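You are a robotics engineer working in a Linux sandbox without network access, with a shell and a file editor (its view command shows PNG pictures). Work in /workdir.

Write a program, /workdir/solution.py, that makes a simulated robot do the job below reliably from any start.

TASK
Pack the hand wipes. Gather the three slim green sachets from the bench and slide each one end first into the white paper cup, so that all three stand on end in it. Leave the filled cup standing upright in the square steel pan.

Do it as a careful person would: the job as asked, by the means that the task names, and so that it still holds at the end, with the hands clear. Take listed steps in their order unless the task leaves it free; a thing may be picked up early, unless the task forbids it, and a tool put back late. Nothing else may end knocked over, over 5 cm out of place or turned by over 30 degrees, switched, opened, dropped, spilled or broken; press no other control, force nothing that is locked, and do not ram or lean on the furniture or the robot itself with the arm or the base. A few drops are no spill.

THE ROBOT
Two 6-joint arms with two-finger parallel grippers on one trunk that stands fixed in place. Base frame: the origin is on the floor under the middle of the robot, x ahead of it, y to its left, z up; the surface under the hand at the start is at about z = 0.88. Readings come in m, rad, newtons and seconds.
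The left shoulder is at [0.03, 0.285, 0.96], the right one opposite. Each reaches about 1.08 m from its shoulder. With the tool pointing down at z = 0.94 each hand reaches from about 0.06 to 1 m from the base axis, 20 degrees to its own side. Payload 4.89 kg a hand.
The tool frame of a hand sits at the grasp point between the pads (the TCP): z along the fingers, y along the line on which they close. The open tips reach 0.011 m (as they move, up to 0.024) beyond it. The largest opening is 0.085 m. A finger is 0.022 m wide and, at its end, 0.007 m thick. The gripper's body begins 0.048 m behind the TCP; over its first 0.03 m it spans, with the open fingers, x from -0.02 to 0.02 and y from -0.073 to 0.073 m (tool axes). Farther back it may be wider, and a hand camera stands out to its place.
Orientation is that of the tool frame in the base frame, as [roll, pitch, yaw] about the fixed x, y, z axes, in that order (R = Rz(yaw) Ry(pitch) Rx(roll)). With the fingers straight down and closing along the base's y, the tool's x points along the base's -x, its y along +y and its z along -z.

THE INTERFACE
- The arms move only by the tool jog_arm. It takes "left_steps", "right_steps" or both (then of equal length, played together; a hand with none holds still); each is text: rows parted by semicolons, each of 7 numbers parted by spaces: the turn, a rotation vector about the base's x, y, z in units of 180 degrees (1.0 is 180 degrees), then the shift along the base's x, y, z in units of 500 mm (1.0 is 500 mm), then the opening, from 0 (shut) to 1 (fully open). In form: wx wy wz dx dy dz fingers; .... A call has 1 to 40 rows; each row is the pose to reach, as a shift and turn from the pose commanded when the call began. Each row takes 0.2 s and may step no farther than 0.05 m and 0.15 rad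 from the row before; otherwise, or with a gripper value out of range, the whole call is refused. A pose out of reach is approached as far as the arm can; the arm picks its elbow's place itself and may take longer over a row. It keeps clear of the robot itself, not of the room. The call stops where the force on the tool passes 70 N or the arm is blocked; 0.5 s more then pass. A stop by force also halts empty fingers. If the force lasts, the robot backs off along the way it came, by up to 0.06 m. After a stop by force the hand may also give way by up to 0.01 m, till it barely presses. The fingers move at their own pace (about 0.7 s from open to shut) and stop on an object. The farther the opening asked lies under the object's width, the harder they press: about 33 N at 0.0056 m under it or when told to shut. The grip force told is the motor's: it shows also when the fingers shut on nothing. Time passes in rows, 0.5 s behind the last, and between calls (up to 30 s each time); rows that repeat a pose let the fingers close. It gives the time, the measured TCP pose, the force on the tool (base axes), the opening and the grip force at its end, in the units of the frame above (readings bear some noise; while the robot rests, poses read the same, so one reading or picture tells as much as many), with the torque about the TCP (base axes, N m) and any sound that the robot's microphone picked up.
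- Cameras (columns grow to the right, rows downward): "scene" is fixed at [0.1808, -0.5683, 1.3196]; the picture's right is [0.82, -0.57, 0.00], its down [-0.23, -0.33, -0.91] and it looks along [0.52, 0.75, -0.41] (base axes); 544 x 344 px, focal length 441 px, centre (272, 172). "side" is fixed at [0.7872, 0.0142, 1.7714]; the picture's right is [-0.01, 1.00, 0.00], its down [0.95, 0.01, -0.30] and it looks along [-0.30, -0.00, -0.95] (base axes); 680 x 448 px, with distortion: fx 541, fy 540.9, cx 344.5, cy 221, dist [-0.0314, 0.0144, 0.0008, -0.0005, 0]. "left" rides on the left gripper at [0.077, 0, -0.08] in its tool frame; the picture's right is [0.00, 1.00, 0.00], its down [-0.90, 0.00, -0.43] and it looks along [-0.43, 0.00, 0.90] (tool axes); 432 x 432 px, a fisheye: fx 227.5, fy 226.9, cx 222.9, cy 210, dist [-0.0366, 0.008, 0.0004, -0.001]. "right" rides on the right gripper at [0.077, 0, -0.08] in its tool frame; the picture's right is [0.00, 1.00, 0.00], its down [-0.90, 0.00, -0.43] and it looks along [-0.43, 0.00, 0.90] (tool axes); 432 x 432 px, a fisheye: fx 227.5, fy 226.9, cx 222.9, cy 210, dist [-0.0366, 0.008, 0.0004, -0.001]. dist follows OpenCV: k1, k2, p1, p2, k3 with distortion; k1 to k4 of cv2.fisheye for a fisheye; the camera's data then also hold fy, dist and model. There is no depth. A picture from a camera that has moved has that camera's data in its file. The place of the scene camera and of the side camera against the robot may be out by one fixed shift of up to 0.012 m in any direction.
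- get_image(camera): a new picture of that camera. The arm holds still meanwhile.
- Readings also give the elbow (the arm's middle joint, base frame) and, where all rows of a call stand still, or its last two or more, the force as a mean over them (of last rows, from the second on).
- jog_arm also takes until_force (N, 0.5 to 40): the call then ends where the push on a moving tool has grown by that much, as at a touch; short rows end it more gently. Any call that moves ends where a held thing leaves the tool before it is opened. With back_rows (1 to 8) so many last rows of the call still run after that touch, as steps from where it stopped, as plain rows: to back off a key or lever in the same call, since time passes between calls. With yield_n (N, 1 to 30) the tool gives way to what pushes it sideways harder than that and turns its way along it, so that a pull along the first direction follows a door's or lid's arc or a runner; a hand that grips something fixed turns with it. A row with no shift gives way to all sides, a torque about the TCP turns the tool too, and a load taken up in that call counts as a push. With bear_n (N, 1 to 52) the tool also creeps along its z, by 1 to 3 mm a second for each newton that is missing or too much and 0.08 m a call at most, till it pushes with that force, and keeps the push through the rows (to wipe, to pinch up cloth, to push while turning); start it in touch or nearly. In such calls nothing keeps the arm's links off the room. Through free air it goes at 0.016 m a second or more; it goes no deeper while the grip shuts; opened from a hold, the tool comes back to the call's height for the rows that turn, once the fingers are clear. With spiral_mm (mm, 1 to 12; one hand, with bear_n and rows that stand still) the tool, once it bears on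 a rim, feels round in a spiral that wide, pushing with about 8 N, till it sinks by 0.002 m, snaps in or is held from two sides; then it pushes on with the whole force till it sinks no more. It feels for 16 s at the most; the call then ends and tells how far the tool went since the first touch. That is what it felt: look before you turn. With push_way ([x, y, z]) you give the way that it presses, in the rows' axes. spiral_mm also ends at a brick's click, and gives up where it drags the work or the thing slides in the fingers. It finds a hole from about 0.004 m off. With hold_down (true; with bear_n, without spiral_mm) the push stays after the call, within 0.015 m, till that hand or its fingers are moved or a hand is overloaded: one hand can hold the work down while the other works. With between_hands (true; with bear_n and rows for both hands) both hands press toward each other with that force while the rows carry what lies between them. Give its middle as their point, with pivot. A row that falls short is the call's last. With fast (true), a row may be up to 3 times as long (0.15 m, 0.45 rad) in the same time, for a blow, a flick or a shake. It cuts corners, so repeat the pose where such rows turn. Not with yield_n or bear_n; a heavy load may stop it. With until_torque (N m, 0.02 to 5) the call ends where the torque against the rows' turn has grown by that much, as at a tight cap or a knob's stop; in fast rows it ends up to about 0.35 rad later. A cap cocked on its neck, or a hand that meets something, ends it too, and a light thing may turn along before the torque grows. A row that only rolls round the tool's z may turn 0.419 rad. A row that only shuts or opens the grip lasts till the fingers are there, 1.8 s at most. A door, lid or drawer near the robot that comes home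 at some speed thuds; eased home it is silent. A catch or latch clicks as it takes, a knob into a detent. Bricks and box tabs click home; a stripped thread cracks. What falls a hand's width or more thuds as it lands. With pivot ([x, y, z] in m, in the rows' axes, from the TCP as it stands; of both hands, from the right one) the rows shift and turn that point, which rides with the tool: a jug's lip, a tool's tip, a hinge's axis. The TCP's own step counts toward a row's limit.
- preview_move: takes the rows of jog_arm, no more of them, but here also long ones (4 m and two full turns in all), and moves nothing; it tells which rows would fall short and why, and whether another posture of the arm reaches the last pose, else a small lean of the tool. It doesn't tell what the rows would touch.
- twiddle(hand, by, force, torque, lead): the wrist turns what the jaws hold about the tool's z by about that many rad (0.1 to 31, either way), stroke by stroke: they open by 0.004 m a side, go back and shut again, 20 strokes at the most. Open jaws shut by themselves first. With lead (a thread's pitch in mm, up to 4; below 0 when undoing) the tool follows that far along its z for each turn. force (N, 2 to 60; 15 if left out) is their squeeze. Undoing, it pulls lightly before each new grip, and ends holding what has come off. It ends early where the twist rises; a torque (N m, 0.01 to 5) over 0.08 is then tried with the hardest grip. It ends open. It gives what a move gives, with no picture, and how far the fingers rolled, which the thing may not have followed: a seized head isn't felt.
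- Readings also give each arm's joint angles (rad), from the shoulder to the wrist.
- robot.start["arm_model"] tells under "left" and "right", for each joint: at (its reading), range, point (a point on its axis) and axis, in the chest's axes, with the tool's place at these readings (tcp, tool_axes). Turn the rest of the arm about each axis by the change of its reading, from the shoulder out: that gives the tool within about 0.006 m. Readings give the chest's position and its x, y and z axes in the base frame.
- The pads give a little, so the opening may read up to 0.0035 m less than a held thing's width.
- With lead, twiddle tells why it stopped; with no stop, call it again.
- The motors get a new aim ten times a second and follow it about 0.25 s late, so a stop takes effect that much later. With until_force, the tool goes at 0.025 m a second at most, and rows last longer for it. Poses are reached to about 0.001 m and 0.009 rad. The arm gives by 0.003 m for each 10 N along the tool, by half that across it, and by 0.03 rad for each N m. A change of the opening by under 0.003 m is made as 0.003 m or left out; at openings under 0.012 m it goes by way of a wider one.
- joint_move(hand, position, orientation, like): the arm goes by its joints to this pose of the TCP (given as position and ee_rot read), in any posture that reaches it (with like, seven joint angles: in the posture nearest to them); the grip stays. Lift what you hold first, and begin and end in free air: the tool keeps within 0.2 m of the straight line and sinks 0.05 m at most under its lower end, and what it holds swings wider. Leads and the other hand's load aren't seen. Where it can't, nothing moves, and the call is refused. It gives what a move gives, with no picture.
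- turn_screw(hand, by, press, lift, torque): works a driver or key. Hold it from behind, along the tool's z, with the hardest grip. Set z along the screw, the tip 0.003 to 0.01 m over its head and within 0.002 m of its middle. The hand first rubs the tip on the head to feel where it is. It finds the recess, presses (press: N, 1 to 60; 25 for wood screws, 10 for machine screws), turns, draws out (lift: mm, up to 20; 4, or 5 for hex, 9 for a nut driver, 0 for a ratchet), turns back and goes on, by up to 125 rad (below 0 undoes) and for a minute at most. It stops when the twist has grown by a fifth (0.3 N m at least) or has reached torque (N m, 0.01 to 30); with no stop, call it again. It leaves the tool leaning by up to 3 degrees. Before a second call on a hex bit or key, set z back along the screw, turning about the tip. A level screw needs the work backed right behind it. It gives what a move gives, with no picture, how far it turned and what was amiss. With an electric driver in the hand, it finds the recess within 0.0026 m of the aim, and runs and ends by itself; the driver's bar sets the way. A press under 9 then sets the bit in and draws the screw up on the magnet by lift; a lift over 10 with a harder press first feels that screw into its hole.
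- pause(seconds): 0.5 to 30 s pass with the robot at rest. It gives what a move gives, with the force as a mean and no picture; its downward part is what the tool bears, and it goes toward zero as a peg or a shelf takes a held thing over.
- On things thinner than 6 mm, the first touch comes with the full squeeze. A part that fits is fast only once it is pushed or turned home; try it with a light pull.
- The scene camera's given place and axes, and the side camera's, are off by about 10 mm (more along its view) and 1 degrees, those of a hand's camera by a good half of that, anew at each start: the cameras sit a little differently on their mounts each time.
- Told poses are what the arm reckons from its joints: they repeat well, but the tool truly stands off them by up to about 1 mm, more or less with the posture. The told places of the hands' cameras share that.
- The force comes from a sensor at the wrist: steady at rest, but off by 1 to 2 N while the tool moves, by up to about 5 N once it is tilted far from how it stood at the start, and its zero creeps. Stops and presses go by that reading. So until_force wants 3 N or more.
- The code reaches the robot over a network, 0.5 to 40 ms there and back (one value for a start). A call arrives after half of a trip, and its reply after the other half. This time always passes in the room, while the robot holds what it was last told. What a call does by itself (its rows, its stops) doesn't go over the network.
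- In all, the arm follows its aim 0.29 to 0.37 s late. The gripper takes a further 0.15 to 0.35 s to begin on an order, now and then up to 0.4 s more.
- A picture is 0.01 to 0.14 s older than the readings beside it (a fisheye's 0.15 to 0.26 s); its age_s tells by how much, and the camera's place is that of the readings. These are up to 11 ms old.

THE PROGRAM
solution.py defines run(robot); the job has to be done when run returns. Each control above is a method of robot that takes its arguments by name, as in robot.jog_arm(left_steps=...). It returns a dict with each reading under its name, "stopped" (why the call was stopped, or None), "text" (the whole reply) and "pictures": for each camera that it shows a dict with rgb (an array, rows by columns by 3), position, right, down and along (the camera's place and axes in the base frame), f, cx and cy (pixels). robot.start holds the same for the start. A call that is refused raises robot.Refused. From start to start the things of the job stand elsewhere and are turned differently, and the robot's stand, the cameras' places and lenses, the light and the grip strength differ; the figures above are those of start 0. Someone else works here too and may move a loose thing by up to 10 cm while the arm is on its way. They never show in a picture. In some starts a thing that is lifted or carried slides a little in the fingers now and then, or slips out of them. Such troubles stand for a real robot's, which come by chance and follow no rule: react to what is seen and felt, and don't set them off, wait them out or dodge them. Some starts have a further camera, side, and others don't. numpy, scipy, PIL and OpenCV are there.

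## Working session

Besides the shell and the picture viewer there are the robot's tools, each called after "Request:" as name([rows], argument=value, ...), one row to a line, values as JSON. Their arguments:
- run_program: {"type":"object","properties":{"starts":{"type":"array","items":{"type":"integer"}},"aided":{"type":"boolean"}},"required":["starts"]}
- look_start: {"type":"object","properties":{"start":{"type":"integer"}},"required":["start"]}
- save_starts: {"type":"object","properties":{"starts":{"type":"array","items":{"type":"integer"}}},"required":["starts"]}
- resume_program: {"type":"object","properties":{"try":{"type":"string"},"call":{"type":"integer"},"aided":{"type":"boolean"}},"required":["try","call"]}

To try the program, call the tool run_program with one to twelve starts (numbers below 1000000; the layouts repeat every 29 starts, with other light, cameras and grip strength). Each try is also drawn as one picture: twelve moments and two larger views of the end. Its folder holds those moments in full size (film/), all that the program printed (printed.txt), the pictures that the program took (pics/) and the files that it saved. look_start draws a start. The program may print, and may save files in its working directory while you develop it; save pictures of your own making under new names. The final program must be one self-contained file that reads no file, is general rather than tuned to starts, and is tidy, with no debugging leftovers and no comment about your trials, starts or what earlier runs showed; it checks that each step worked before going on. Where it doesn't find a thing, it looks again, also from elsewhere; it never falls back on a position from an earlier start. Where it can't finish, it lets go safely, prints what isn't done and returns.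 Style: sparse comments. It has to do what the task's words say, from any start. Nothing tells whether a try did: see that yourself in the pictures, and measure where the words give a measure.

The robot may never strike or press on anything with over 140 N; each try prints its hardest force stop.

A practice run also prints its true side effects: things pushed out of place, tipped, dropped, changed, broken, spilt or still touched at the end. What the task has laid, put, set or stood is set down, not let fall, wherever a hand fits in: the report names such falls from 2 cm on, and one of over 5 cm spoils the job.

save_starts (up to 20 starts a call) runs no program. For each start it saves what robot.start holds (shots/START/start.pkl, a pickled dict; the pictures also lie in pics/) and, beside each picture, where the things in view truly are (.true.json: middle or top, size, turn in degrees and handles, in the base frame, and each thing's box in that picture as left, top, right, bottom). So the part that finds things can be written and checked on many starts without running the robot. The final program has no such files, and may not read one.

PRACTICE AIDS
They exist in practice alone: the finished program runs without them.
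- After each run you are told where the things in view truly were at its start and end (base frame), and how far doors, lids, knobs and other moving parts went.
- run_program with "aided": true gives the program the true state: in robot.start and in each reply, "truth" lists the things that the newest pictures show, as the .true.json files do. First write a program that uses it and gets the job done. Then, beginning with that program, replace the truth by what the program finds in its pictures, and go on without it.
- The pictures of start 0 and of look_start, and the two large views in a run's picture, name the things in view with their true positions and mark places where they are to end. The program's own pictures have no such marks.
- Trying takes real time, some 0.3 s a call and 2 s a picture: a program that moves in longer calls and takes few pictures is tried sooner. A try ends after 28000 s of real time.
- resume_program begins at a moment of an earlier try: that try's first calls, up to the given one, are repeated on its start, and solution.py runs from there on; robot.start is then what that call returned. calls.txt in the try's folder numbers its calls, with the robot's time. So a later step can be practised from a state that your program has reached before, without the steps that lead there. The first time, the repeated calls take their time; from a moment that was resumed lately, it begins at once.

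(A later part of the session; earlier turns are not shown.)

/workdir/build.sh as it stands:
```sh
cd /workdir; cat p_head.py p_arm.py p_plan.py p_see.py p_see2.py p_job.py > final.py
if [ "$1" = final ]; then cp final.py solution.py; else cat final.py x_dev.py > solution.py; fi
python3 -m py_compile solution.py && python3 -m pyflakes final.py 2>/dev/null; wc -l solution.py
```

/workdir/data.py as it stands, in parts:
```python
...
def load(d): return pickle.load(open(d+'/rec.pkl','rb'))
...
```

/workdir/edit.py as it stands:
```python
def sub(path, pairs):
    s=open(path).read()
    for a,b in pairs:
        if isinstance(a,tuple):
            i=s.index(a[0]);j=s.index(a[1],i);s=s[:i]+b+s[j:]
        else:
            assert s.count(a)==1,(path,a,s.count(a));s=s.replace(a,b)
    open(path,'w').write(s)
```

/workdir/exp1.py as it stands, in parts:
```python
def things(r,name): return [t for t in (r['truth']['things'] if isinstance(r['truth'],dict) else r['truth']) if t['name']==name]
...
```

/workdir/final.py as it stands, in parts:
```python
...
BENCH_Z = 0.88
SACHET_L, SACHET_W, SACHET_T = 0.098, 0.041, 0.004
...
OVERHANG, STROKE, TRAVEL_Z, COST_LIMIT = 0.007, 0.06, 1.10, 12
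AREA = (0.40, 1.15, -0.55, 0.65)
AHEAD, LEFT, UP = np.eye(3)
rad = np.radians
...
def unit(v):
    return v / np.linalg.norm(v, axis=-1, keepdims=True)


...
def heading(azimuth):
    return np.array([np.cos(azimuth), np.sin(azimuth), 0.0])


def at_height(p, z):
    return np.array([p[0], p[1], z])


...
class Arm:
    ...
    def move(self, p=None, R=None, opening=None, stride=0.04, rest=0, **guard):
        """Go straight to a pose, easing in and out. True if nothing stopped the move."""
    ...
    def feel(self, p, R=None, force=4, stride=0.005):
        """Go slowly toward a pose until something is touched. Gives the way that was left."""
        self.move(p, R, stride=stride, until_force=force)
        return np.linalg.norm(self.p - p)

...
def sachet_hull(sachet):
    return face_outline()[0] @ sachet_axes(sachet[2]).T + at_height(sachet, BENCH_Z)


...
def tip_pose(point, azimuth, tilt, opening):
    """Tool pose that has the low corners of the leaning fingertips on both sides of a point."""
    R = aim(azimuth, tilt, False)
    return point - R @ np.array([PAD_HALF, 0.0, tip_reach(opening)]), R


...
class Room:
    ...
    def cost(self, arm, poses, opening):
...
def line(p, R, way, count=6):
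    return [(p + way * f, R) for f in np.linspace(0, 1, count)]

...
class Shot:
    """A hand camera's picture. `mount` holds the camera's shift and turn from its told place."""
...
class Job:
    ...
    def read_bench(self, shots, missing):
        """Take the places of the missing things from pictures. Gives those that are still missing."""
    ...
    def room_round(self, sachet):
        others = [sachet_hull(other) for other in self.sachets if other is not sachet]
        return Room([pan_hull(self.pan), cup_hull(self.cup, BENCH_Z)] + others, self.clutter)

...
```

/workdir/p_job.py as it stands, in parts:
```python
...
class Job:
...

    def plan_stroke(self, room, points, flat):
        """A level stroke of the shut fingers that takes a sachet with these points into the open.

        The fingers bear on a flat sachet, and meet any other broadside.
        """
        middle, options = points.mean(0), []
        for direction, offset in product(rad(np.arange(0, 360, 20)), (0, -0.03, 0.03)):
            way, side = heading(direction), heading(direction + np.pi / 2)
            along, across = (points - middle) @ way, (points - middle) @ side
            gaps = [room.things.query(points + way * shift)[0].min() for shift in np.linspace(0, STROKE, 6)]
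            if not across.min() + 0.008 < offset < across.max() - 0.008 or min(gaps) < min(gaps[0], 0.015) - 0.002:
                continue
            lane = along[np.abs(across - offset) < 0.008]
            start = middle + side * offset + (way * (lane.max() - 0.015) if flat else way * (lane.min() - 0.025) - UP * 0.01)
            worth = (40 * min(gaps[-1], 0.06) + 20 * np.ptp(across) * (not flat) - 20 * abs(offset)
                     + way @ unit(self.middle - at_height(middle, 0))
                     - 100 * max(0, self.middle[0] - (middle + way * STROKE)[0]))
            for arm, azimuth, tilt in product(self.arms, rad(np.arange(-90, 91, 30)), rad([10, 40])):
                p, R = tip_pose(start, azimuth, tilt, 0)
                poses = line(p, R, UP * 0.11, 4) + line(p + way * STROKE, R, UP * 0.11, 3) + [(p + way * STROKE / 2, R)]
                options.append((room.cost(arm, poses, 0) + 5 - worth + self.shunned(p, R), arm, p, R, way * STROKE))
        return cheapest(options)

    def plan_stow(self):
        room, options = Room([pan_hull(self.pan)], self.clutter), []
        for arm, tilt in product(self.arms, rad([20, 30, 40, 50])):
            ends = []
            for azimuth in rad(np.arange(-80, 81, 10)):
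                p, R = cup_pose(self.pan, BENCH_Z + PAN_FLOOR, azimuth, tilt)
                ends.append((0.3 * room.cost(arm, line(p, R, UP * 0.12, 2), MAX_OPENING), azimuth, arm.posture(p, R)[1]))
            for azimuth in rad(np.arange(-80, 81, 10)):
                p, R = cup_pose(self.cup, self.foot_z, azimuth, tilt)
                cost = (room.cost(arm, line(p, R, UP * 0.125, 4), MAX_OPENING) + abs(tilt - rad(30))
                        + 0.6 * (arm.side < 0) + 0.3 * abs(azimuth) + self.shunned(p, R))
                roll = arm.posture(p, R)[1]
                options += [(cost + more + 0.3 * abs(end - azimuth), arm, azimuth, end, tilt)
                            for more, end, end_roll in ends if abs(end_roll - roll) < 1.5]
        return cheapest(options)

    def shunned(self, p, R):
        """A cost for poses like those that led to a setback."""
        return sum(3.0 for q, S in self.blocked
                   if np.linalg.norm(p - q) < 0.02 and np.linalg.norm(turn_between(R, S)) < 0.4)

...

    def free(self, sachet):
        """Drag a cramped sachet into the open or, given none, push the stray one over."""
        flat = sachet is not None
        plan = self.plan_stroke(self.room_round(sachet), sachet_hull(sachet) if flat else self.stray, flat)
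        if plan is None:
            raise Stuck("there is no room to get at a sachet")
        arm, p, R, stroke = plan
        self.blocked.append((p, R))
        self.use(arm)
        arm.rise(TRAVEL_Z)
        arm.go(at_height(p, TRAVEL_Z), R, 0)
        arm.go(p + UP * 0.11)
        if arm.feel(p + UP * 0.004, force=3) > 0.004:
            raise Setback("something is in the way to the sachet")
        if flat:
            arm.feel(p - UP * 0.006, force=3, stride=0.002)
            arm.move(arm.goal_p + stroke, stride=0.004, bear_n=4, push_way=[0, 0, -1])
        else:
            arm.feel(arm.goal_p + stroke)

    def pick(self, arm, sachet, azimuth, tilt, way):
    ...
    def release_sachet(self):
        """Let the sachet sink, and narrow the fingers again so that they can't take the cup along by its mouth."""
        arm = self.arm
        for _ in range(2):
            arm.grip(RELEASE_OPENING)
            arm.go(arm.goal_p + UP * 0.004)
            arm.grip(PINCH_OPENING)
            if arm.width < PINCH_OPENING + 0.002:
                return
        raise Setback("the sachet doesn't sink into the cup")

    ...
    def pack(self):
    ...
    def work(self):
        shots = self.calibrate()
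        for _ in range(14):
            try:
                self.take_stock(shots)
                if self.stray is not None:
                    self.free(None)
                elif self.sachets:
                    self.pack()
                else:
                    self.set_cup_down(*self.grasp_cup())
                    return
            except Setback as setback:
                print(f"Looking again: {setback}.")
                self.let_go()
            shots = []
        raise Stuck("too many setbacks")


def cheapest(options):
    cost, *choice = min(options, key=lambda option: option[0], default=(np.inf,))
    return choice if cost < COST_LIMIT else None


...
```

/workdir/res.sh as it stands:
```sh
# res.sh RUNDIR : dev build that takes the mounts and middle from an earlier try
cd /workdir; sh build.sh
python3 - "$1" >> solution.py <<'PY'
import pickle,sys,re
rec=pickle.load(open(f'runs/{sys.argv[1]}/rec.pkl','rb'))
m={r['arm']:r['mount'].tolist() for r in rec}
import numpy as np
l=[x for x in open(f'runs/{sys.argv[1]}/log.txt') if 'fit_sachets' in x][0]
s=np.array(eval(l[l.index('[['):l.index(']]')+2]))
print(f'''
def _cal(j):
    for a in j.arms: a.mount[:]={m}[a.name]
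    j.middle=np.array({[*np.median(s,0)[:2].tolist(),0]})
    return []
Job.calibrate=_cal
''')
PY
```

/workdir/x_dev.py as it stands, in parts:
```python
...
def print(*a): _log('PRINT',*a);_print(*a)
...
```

View /workdir/v/a.png

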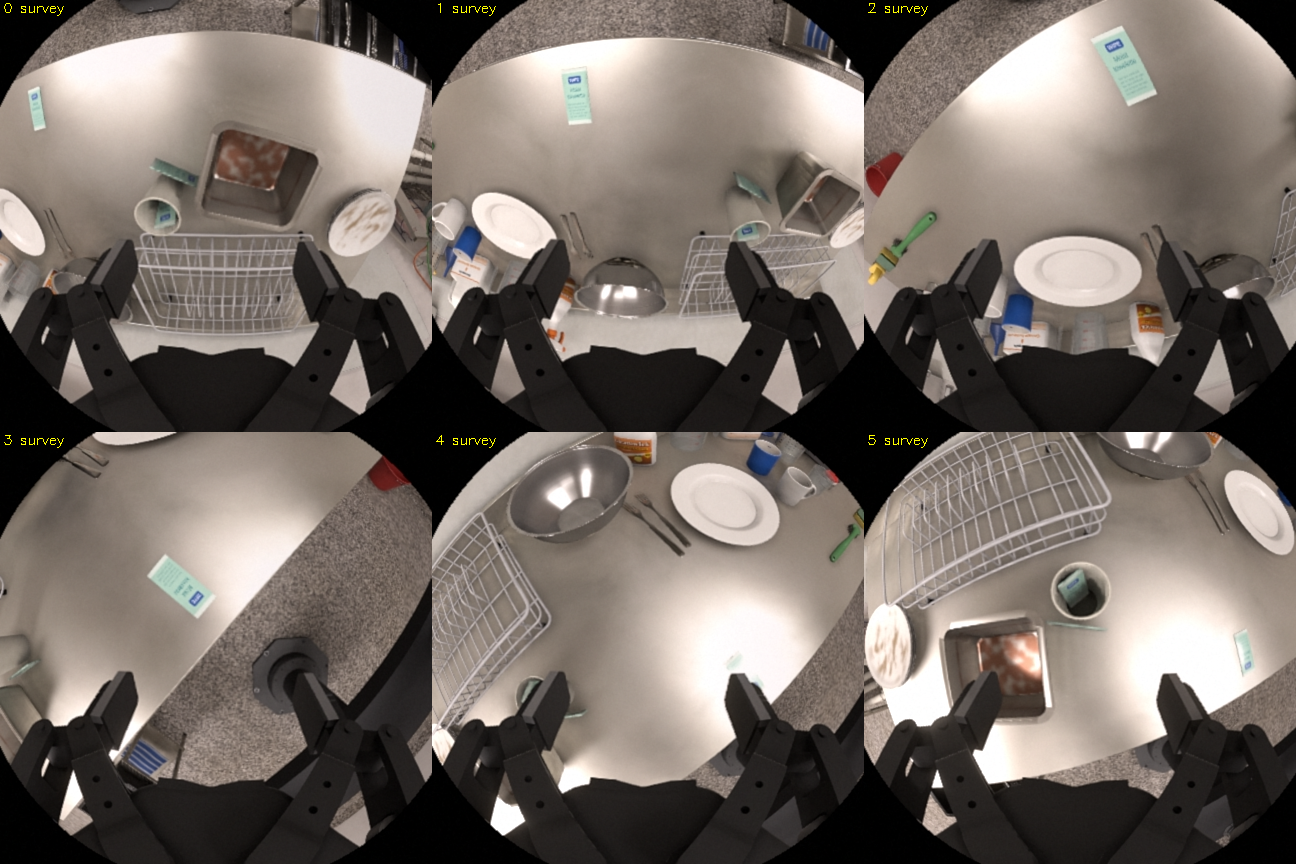

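```bash
cd /workdir && cat data.py | head -30; cat > t20.py <<'EOF'
import pickle,sys,time,numpy as np
import final as F
from final import *
class Rb: pass
def job(d,start,idx):
    rb=Rb();rb.start=pickle.load(open(f'shots/{start}/start.pkl','rb'))
    j=Job(rb);j.arm=j.arms[0]
    R=pickle.load(open(d+'/rec.pkl','rb'));sh=[]
    for i in idx:
        r=R[i];a=r['arm']
        sh.append(Shot(r['pictures'][a],r['mount'],np.array(r['r'][a+'_position']),Rotation.from_euler('xyz',r['r'][a+'_ee_rot']).as_matrix(),r['r'][a+'_gripper_width']))
    j.locate=lambda find,shots:find(shots,AREA)
    j.read_bench(sh,{'cup','pan','sachets'});return j
if __name__=='__main__':
    j=job('runs/022_start148',3,range(6));j.middle=np.array([0.63,-0.03,0])
    pickle.dump((j.stray,j.cup,j.pan,j.clutter,j.sachets),open('/tmp/st.pkl','wb'))
    s=j.stray;c=s.mean(0);u,sv,vt=np.linalg.svd(s-c);print(vt,np.ptp((s-c)@vt.T,axis=0),len(j.clutter))
    k=j.clutter;print(k[np.linalg.norm(k[:,:2]-c[:2],axis=1)<0.08].round(3))
EOF
ls shots | tr '\n' ' '; timeout 100 python3 t20.py
```

```text
import pickle,glob,sys,time
exec(''.join(open(f).read() for f in('p_head.py','p_arm.py','p_plan.py','p_see.py','p_see2.py','p_job.py')))
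np.set_printoptions(precision=1,suppress=True,linewidth=200)
from mont import mont
DIRS=sorted(glob.glob('runs/00[56]_*'))
def load(d): return pickle.load(open(d+'/rec.pkl','rb'))
def mk(r,mount=None,arm=None):
    n=arm or r['arm'];q=r['r']
    return Shot(r['pictures'][n],r['mount'] if mount is None else mount,np.array(q[n+'_position']),Rotation.from_euler('xyz',q[n+'_ee_rot']).as_matrix(),q[n+'_gripper_width'])
def tr(r,name): return [t for t in r['truth'] if t['name']==name]
def lying(r): return [np.array([*t['centre'][:2],rad(t['yaw']+90)]) for t in tr(r,'wipe sachet') if t['centre'][2]<0.886]
def err(s,r):
    L=lying(r);l=min(L,key=lambda l:np.linalg.norm(l[:2]-s[:2]));return np.r_[(s[:2]-l[:2])*1000,np.degrees(wrap(s[2]-l[2],np.pi))]
def bgr(r): return r['pictures'][r['arm']]['rgb'][...,::-1].copy()
def draw(im,v,pts,c=(0,0,255)):
    for p in v.project(pts): cv2.circle(im,tuple(np.round(p).astype(int).tolist()),0,c,-1)
0 1 10 11 12 13 14 15 16 17 18 19 2 20 21 22 23 24 25 26 27 28 29 3 30 31 32 33 34 35 36 37 38 39 4 5 6 7 8 9 [[ 4.71790900e-01  8.81710467e-01 -9.24709325e-27]
 [-8.81710467e-01  4.71790900e-01 -4.94798985e-27]
 [-0.00000000e+00 -1.04876755e-26 -1.00000000e+00]] [9.03520551e-02 1.15241074e-02 8.39348003e-28] 1873
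[[0.775 0.254 0.91 ]
 [0.78  0.254 0.91 ]
 [0.78  0.259 0.91 ]
 [0.785 0.259 0.91 ]
 [0.785 0.264 0.91 ]
 [0.785 0.269 0.91 ]
 [0.805 0.309 0.91 ]
 [0.81  0.314 0.91 ]
 [0.81  0.319 0.91 ]
 [0.815 0.314 0.91 ]
 [0.815 0.329 0.91 ]
 [0.82  0.329 0.91 ]
 [0.775 0.254 0.915]
 [0.78  0.254 0.915]
 [0.78  0.259 0.915]
 [0.78  0.264 0.915]
 [0.785 0.259 0.915]
 [0.785 0.264 0.915]
 [0.785 0.269 0.915]
 [0.785 0.274 0.915]
 [0.805 0.309 0.915]
 [0.805 0.314 0.915]
 [0.81  0.319 0.915]
 [0.815 0.319 0.915]
 [0.815 0.324 0.915]
 [0.775 0.254 0.92 ]
 [0.78  0.254 0.92 ]
 [0.78  0.264 0.92 ]
 [0.785 0.259 0.92 ]
 [0.785 0.264 0.92 ]
 [0.785 0.269 0.92 ]
 [0.785 0.274 0.92 ]
 [0.8   0.304 0.92 ]
 [0.805 0.309 0.92 ]
 [0.815 0.329 0.92 ]
 [0.775 0.254 0.925]
 [0.78  0.259 0.925]
 [0.78  0.264 0.925]
 [0.785 0.264 0.925]
 [0.785 0.269 0.925]
 [0.785 0.279 0.925]
 [0.79  0.289 0.925]
 [0.8   0.304 0.925]
 [0.805 0.309 0.925]
 [0.78  0.264 0.93 ]
 [0.785 0.264 0.93 ]
 [0.785 0.269 0.93 ]
 [0.785 0.274 0.93 ]
 [0.785 0.279 0.93 ]
 [0.8   0.304 0.93 ]
 [0.785 0.264 0.935]
 [0.785 0.269 0.935]
 [0.785 0.274 0.935]
 [0.785 0.279 0.935]
 [0.79  0.289 0.935]
 [0.785 0.269 0.94 ]
 [0.785 0.274 0.94 ]
 [0.785 0.279 0.94 ]
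 [0.785 0.269 0.945]
 [0.785 0.279 0.945]
 [0.785 0.284 0.945]
 [0.785 0.269 0.95 ]
 [0.785 0.274 0.95 ]]
```

```bash
cd /workdir && cat > t21.py <<'EOF'
import pickle,sys,time,numpy as np
from final import *
np.set_printoptions(precision=3,suppress=True)
class Rb: pass
rb=Rb();rb.start=pickle.load(open('shots/3/start.pkl','rb'));j=Job(rb)
j.stray,j.cup,j.pan,k,j.sachets=pickle.load(open('/tmp/st.pkl','rb'));j.middle=np.array([0.63,-0.03,0])
j.clutter=k[cKDTree(j.stray[:,:2]).query(k[:,:2])[0]>0.02]
room=j.room_round(None);points=j.stray;middle=points.mean(0)
for back in(0.025,0.018):
  options=[];t=time.time()
  for direction, offset in product(rad(np.arange(0, 360, 20)), (0, -0.018, 0.018,-0.036,0.036)):
    way, side = heading(direction), heading(direction + np.pi / 2)
    along, across = (points - middle) @ way, (points - middle) @ side
    gaps = [room.things.query(points + way * shift)[0].min() for shift in np.linspace(0, STROKE, 6)]
    if not across.min() + 0.002 < offset < across.max() - 0.002 or min(gaps) < min(gaps[0], 0.015) - 0.002: continue
    lane = along[np.abs(across - offset) < 0.008]
    start = middle + side * offset + way * (lane.min() - back) - UP * 0.01
    for arm, azimuth, tilt in product(j.arms, rad(np.arange(-90, 91, 30)), rad([10, 40,55])):
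        p, R = tip_pose(start, azimuth, tilt, 0)
        poses = line(p, R, UP * 0.11, 4) + line(p + way * STROKE, R, UP * 0.11, 3) + [(p + way * STROKE / 2, R)]
        options.append((room.cost(arm, poses, 0),np.degrees(direction),offset,arm.name,np.degrees(azimuth),np.degrees(tilt),start))
  options.sort(key=lambda o:o[0]);print(back,time.time()-t)
  for o in options[:5]: print('  ',*[round(x,3) if isinstance(x,float) else x for x in o])
EOF
timeout 200 python3 t21.py
```

```text
0.025 0.8778963088989258
   9.662 60.0 0 left 0.0 55.0 [0.761 0.228 0.9  ]
   10.686 60.0 0 right 0.0 55.0 [0.761 0.228 0.9  ]
   10.99 60.0 0 left 30.0 55.0 [0.761 0.228 0.9  ]
   10.99 60.0 0 right 30.0 55.0 [0.761 0.228 0.9  ]
   12.272 60.0 0 left 60.0 55.0 [0.761 0.228 0.9  ]
0.018 0.9543781280517578
   10.573 60.0 0 left 0.0 55.0 [0.765 0.234 0.9  ]
   11.646 60.0 0 left 30.0 55.0 [0.765 0.234 0.9  ]
   11.646 60.0 0 right 30.0 55.0 [0.765 0.234 0.9  ]
   12.01 60.0 0 right 0.0 55.0 [0.765 0.234 0.9  ]
   12.236 60.0 0 left 0.0 40.0 [0.765 0.234 0.9  ]
```

```bash
cd /workdir && cat > /tmp/e.py <<'EOF'
from edit import sub
sub('p_job.py',[(("    def plan_stroke(self","    def plan_stow(self):"),
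'''    def plan_stroke(self, room, points, bear):
        """A level stroke of the shut fingers, bearing on these points or behind them, that takes them into the open."""
        middle, options = points.mean(0), []
        standing = middle[2] > BENCH_Z + 0.01
        for direction, offset in product(rad(np.arange(0, 360, 20)), (0, -0.03, 0.03)):
            way, side = heading(direction), heading(direction + np.pi / 2)
            along, across = (points - middle) @ way, (points - middle) @ side
            lane, stroke = along[np.abs(across - offset) < 0.004], way * STROKE
            gaps = [room.things.query(points + stroke * f)[0].min() for f in np.linspace(0, 1, 6)]
            if len(lane) < 2 or min(gaps) < min(gaps[0], 0.015) - 0.002:
                continue
            start = middle + side * offset + way * (max(lane.max() - 0.015, lane.mean()) if bear else lane.min() - 0.02)
            worth = (40 * min(gaps[-1], 0.06) + way @ unit(self.middle - at_height(middle, 0)) - 20 * abs(offset)
                     + 20 * np.ptp(across) * standing - 100 * max(0, self.middle[0] - middle[0] - stroke[0]))
            for arm, azimuth, tilt in product(self.arms, rad(np.arange(-90, 91, 30)), rad([10, 30, 50])):
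                p, R = tip_pose(start, azimuth, tilt, 0)
                poses = line(p, R, UP * 0.11, 4) + line(p + stroke, R, UP * 0.11, 3) + [(p + stroke / 2, R)]
                options.append((room.cost(arm, poses, 0) + 5 - worth + self.shunned(p, R), arm, p, R, stroke))
        return cheapest(options)

'''),
(("    def free(self, sachet):","        if plan is None:"),
'''    def free(self, sachet):
        """Drag a cramped sachet into the open or, given none, topple the stray one."""
        points = self.stray if sachet is None else sachet_hull(sachet)
        on_end = np.linalg.norm(np.ptp(points, axis=0)) < 0.08
        if sachet is None:
            points = points + UP * (BENCH_Z + (0.02 if on_end else SACHET_W) - points[0, 2])
        plan = self.plan_stroke(self.room_round(sachet), points, bear=not on_end)
'''),
("""        if flat:
            arm.feel(p - UP * 0.006, force=3, stride=0.002)
            arm.move(arm.goal_p + stroke, stride=0.004, bear_n=4, push_way=[0, 0, -1])
        else:
            arm.feel(arm.goal_p + stroke)
""","""        if on_end:
            arm.feel(arm.goal_p + stroke)
        else:
            arm.feel(p - UP * 0.006, force=3, stride=0.002)
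            arm.move(arm.goal_p + stroke, stride=0.004, bear_n=4, push_way=[0, 0, -1])
"""),
("""                if self.stray is not None:
                    self.push(None)""".replace('push','free')+"""
                elif self.sachets:
                    self.pack()
""","""                if self.sachets:
                    self.pack()
                elif self.stray is not None:
                    self.free(None)
""")])
EOF
PYTHONPATH=. python3 /tmp/e.py; sh res.sh 015_start148
```

```text
1201 solution.py
```

Request:
resume_program(try="015_start148", call=66, aided=true)

```text
start 148: the program ran to its end; ended at 477 s after 159 calls; force stops 0; side effects: none; picture: runs/023_start148/film.png
truly, at the start (base frame, m): wipe sachet middle [0.631, -0.12, 0.882], turned -90.0 degrees; wipes cup top [0.836, 0.27, 0.886], turned -171.0 degrees; wipe sachet middle [0.631, 0.06, 0.882], turned -90.0 degrees; wipe sachet middle [0.631, -0.03, 0.882], turned -90.0 degrees; paper cup middle [0.836, 0.27, 0.934], turned -171.0 degrees; steel pan top [0.776, 0.429, 0.884], turned -103.0 degrees; steel food pan middle [0.776, 0.429, 0.93], turned -103.0 degrees
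truly, at the end (base frame, m): wipe sachet middle [0.783, 0.427, 0.938], turned 111.0 degrees; wipes cup top [0.775, 0.429, 0.89], turned -172.0 degrees; wipe sachet middle [0.789, 0.433, 0.939], turned 110.0 degrees; wipe sachet middle [0.786, 0.431, 0.939], turned 111.0 degrees; paper cup middle [0.775, 0.429, 0.938], turned -172.0 degrees; steel pan top [0.776, 0.429, 0.884], turned -103.0 degrees; steel food pan middle [0.776, 0.429, 0.93], turned -103.0 degrees; mug middle [0.87, -0.5, 0.927], turned -130.0 degrees; dish brush middle [0.665, -0.57, 0.9], turned -90.0 degrees; tumbler middle [0.86, -0.65, 0.926], turned -90.0 degrees; mug middle [1.01, -0.52, 0.927], turned -70.0 degrees; dial middle [0.85, -0.77, 0.928], turned to 0.0 degrees (shut 0.0, open 355.0); kitchen timer middle [0.85, -0.77, 0.897], turned -90.0 degrees; side plate middle [0.915, 0.719, 0.909], turned -39.0 degrees; tumbler middle [1.0, -0.68, 0.926], turned -90.0 degrees; side plate middle [0.915, 0.72, 0.902], turned -56.0 degrees
truly, parts that move: top utensil cabinet drawer slides from 0 (shut) to 475 (open) mm: 0 at the start, 0 to 0 on the way, 0 at the end; supplies cabinet drawer slides from 0 (shut) to 475 (open) mm: 0 at the start, 0 to 0 on the way, 0 at the end; second utensil cabinet drawer slides from 0 (shut) to 475 (open) mm: 0 at the start, 0 to 0 on the way, 0 at the end; third utensil cabinet drawer slides from 0 (shut) to 475 (open) mm: 0 at the start, 0 to 0 on the way, 0 at the end; dial turns from 0 (shut) to 355 (open) degrees: 0 at the start, 0 to 0 on the way, 0 at the end
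Looking again: the left arm was stopped: stopped in row 5 (left hand): the held thing left the tool; the commanded pose is now the measured one.
Not done: only 1 of the 3 sachets are known to be in the cup.
```

```bash
cd /workdir && grep -v "survey\|fit_rim.*, [68])\|look " runs/023_start148/log.txt | cut -c1-220
```

```text
 157.2 fit_sachets ([[0.6299, -0.03, 0.0007], [0.8208, 0.2951, 1.048]], array([0.93, 0.25]), 6, '')
 157.2 find_stray (197, array([0.7951, 0.2868, 0.91  ]), array([0.044, 0.08 , 0.   ]))
 157.2 cheapest ('plan_pick', 0.12, 'left', [array([ 0.6299, -0.03  ,  0.0007]), 0.0006942418990897155, 0.7504915783575618, array([0.  , 0.  , 0.11])])
 168.2 fit_sachets ([[0.6296, -0.0297, -0.0037]], array([1.]), 1, '')
 173.2 feel (0.0005, [0.9, -0.4, 0.0], '')
 173.2 fit_sachets ([[0.6287, -0.0297, -0.004]], array([1.]), 1, '')
 174.9 feel (0.0007, [0.8, -0.4, 0.4], '')
 176.8 feel (0.0055, [0.7, -0.4, 0.8], 'stopped in row 7 (left hand): the force on the tool changed by as much')
 178.9 grip (0.036, 0.0407, 17.9)
 189.7 fit_hold (43.7, array([ 0.0055, -0.001 ]), 0.79)
 189.7 fit_rim ('cup', array([0.8354, 0.2698, 0.    ]), 0.78, 1)
 192.1 fit_rim ('cup', array([0.8376, 0.2684, 0.    ]), 0.61, 1)
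 198.0 feel (0.0007, [0.8, 0.3, -0.4], '')
 199.6 grip (0.044, 0.0439, 0.0)
 202.1 grip (0.036, 0.0361, 0.0)
 205.6 fit_rim ('cup', array([0.8354, 0.2696, 0.    ]), 0.7, 1)
 205.6 green_inside 0.288
 231.6 fit_sachets ([[0.8221, 0.2968, 1.067]], array([0.25]), 6, '')
 231.6 find_stray (201, array([0.7948, 0.2861, 0.91  ]), array([0.044, 0.08 , 0.   ]))
 231.6 cheapest ('plan_stroke', 3.98, 'left', [array([0.7681, 0.2423, 0.9451]), array([-0.0564, -0.0205,  0.    ])])
 247.1 feel (0.0004, [1.1, 0.0, -0.2], '')
 248.8 feel (0.0056, [0.9, -0.3, 0.7], 'stopped in row 6 (left hand): the force on the tool changed by as much')
 276.1 fit_sachets ([[0.779, 0.2964, 1.2208]], array([0.95]), 6, '')
 276.1 find_stray False
 276.1 cheapest ('plan_pick', 9.97, 'left', [array([0.779 , 0.2964, 1.2208]), 1.2208254007532053, 0.7504915783575618, array([-0.0171, -0.047 ,  0.11  ])])
 285.5 fit_sachets ([[0.7791, 0.2956, 1.2153]], array([0.98]), 1, '')
 290.9 feel (0.0006, [0.7, 0.3, 0.1], '')
 290.9 fit_sachets ([[0.7781, 0.2953, 1.2185]], array([0.98]), 1, '')
 292.6 feel (0.001, [0.9, 0.1, 0.4], '')
 294.4 feel (0.0056, [0.8, 0.3, 1.0], 'stopped in row 6 (left hand): the force on the tool changed by as much')
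 296.5 grip (0.036, 0.0407, 17.9)
 308.9 fit_hold (48.0, array([ 0.007, -0.002]), 0.7)
 308.9 fit_rim ('cup', array([0.8352, 0.2698, 0.    ]), 0.77, 1)
 311.1 PRINT Looking again: the left arm was stopped: stopped in row 5 (left hand): the held thing left the tool; the commanded pose is now the measured one.
 328.6 feel (0.003, [-0.2, -0.2, 2.2], 'stopped in row 25 (left hand): the force on the tool changed by as muc')
 330.5 grip (0.052, 0.0524, 0.1)
 357.5 find_stray False
 386.8 find_stray False
 413.4 find_stray False
 440.1 find_stray False
 440.1 cheapest ('plan_stow', 0.25, 'left', [-0.6981317007977318, -0.6981317007977318, 0.5235987755982988])
 446.6 fit_rim ('cup', array([0.8344, 0.269 , 0.    ]), 0.72, 1)
 448.7 fit_rim ('cup', array([0.835 , 0.2686, 0.    ]), 0.67, 1)
 452.3 feel (0.0011, [0.5, -0.6, 0.2], '')
 454.1 grip (0.068, 0.072, 9.1)
 460.4 fit_rim ('pan', array([0.7744, 0.4294, 1.3554]), 0.55, 1)
 460.4 fit_rim ('pan', array([0.647 , 0.5216, 2.9982]), 0.34, 1)
 460.4 fit_rim ('pan', array([0.6438, 0.5466, 0.03  ]), 0.3, 1)
 468.0 feel (0.001, [0.0, -0.3, 0.0], '')
 470.4 feel (0.0094, [0.6, -1.0, 0.6], 'stopped in row 10 (left hand): the force on the tool changed by as muc')
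 470.4 fit_rim ('pan', array([0.7738, 0.4294, 1.3314]), 0.52, 1)
 472.4 grip (0.085, 0.0851, 0.1)
 475.0 fit_rim ('cup', array([0.7732, 0.4282, 1.3554]), 0.83, 1)
 475.0 green_inside 0.26
 476.7 PRINT Not done: only 1 of the 3 sachets are known to be in the cup.
```

View /workdir/runs/023_start148/film.png

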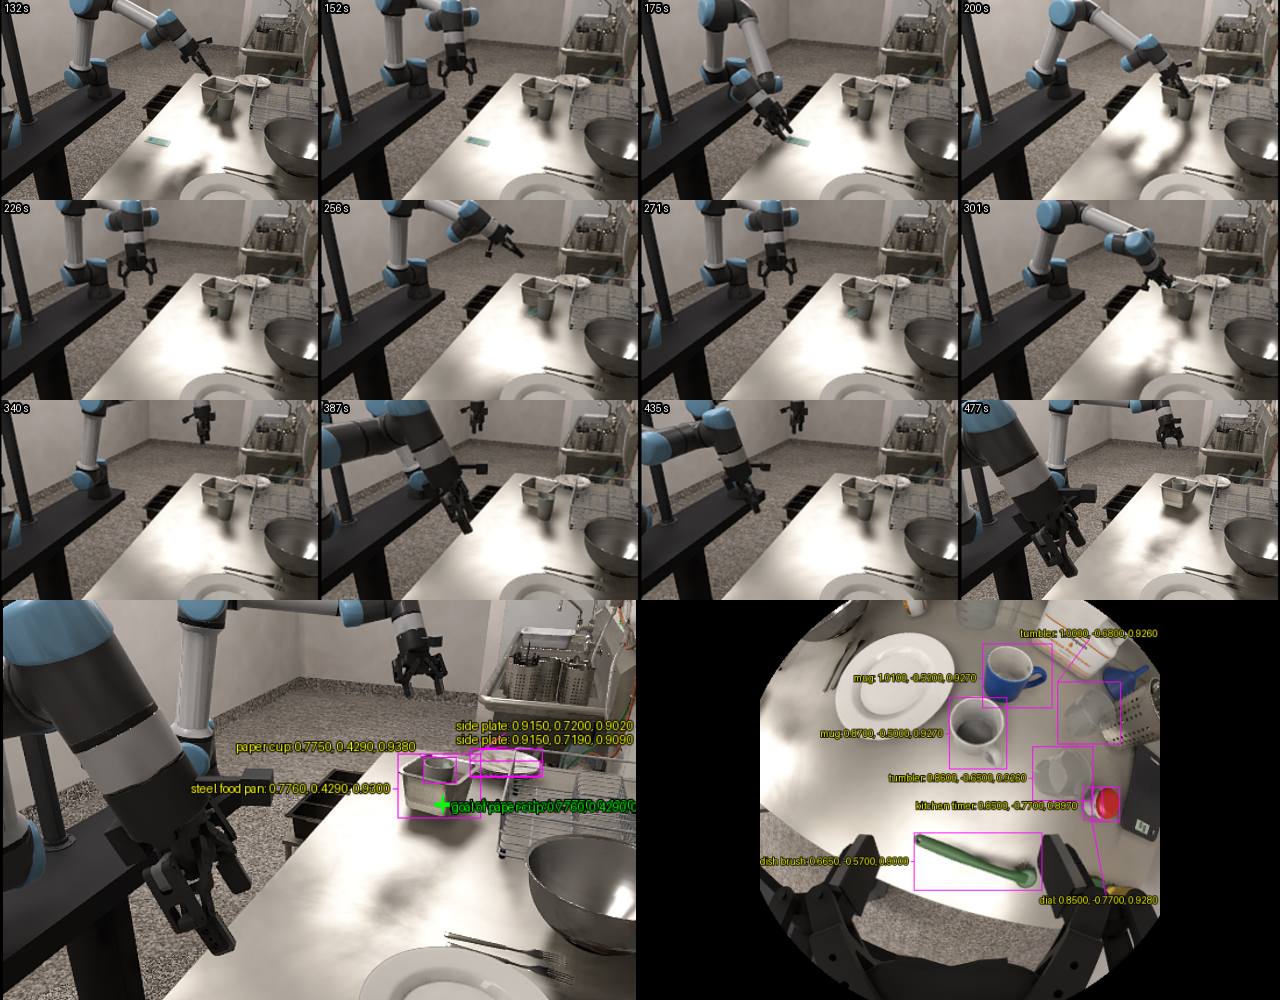

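```bash
cd /workdir && for d in runs/021_*; do echo -n "$d "; grep -A2 "watch_sachet" $d/log.txt | grep fit_rim | head -1 | cut -c30-52 | tr '\n' ' '; grep -A1 "sight_sachet" $d/log.txt | grep fit_sach | awk 'NR%2==1' | sed 's/.*\[\[//; s/\]\].*//' | tr '\n' '|'; echo; done
cat > x_move.py <<'EOF'

# ---- dev: shift a belief as if the thing had been moved
_M=dict(done=False,rng=None)
def _shift(j,what):
    rng=np.random.default_rng(int(abs(j.cup[0])*1e3)+MOVE);a=rng.uniform(0,6.28);d=np.r_[rng.uniform(0.03,0.1)*np.array([np.cos(a),np.sin(a)]),rng.uniform(-.5,.5)]
    if what=='sachet': j.sachets[0]=j.sachets[0]+d
    else: setattr(j,what,getattr(j,what)+d*(1,1,what=='pan'))
    print('MOVED',what,d.round(3));_M['done']=True
_pp=Job.plan_pick
def _pp2(j):
    if _M['rng'] is None: _M['rng']=(int(round(j.cup[0]*1e3))+MOVE)%5
    if not _M['done'] and _M['rng']<3: _shift(j,('sachet','cup','pan')[_M['rng']])
    return _pp(j)
Job.plan_pick=_pp2
_ps=Job.plan_stow
def _ps2(j):
    if not _M['done']: _shift(j,('cup','pan')[_M['rng']-3])
    return _ps(j)
Job.plan_stow=_ps2
EOF
cat > /tmp/e.py <<'EOF'
from edit import sub
sub('p_job.py',[("""        arm = self.arm
        if self.taken_at and arm.width""","""        arm = self.arm
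        arm.move(rest=3)
        if self.taken_at and arm.width""")])
EOF
PYTHONPATH=. python3 /tmp/e.py; sh build.sh; (echo "MOVE=0"; cat x_move.py) >> solution.py
```

```text
runs/021_start148 [0.835 , 0.2704, 0.     0.6297, 0.0602, -0.0034|0.6296, -0.1196, -0.0022|0.6295, -0.0299, -0.0022|
runs/021_start153 [ 0.9238, -0.0192,  0.  0.6314, -0.1296, -0.0046|0.6314, -0.2197, -0.0014|0.6315, -0.0399, -0.0025|
runs/021_start154 [0.859 , 0.0296, 0.     0.6327, -0.0293, -0.0003|0.6323, 0.0608, -0.0003|0.6328, -0.1195, -0.0|
runs/021_start155 [ 0.7822, -0.0586,  0.  0.582, -0.1198, -0.003|0.5818, 0.0605, -0.0033|0.582, -0.0297, -0.0053|
runs/021_start156 [0.8872, 0.0012, 0.     0.6298, -0.0805, -0.0021|0.6297, -0.1705, -0.0038|0.6297, 0.0097, -0.0032|
runs/021_start157 [0.8096, 0.1626, 0.     0.5788, -0.1201, -0.0043|0.5789, 0.0598, -0.0031|0.5791, -0.0301, -0.0032|
runs/021_start158 [0.7972, 0.1564, 0.     0.6319, 0.0605, -0.0023|0.6323, -0.0297, -0.0013|0.6318, -0.1199, -0.0023|
runs/021_start159 [0.8514, 0.1586, 0.     0.6821, 0.0603, -0.0031|0.6823, -0.0295, -0.0014|0.6822, -0.1197, -0.004|
runs/021_start160 [0.8348, 0.1614, 0.     0.6314, 0.0103, -0.0017|0.6311, -0.0797, -0.0013|0.6313, -0.1697, -0.0028|
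runs/021_start161 [ 0.9328, -0.0574,  0.  0.6319, -0.0814, -0.0031|0.6313, -0.1713, -0.0041|0.6314, 0.0087, -0.0012|
runs/021_start162 [ 0.7458, -0.0876,  0.  0.582, 0.0107, -0.0037|0.5822, -0.1696, -0.0043|0.5821, -0.0796, -0.0021|
runs/021_start170 [0.8426, 0.1522, 0.     0.6292, -0.0797, -0.0013|0.6296, -0.1697, -0.0013|0.6287, 0.0101, -0.003|
1202 solution.py
```

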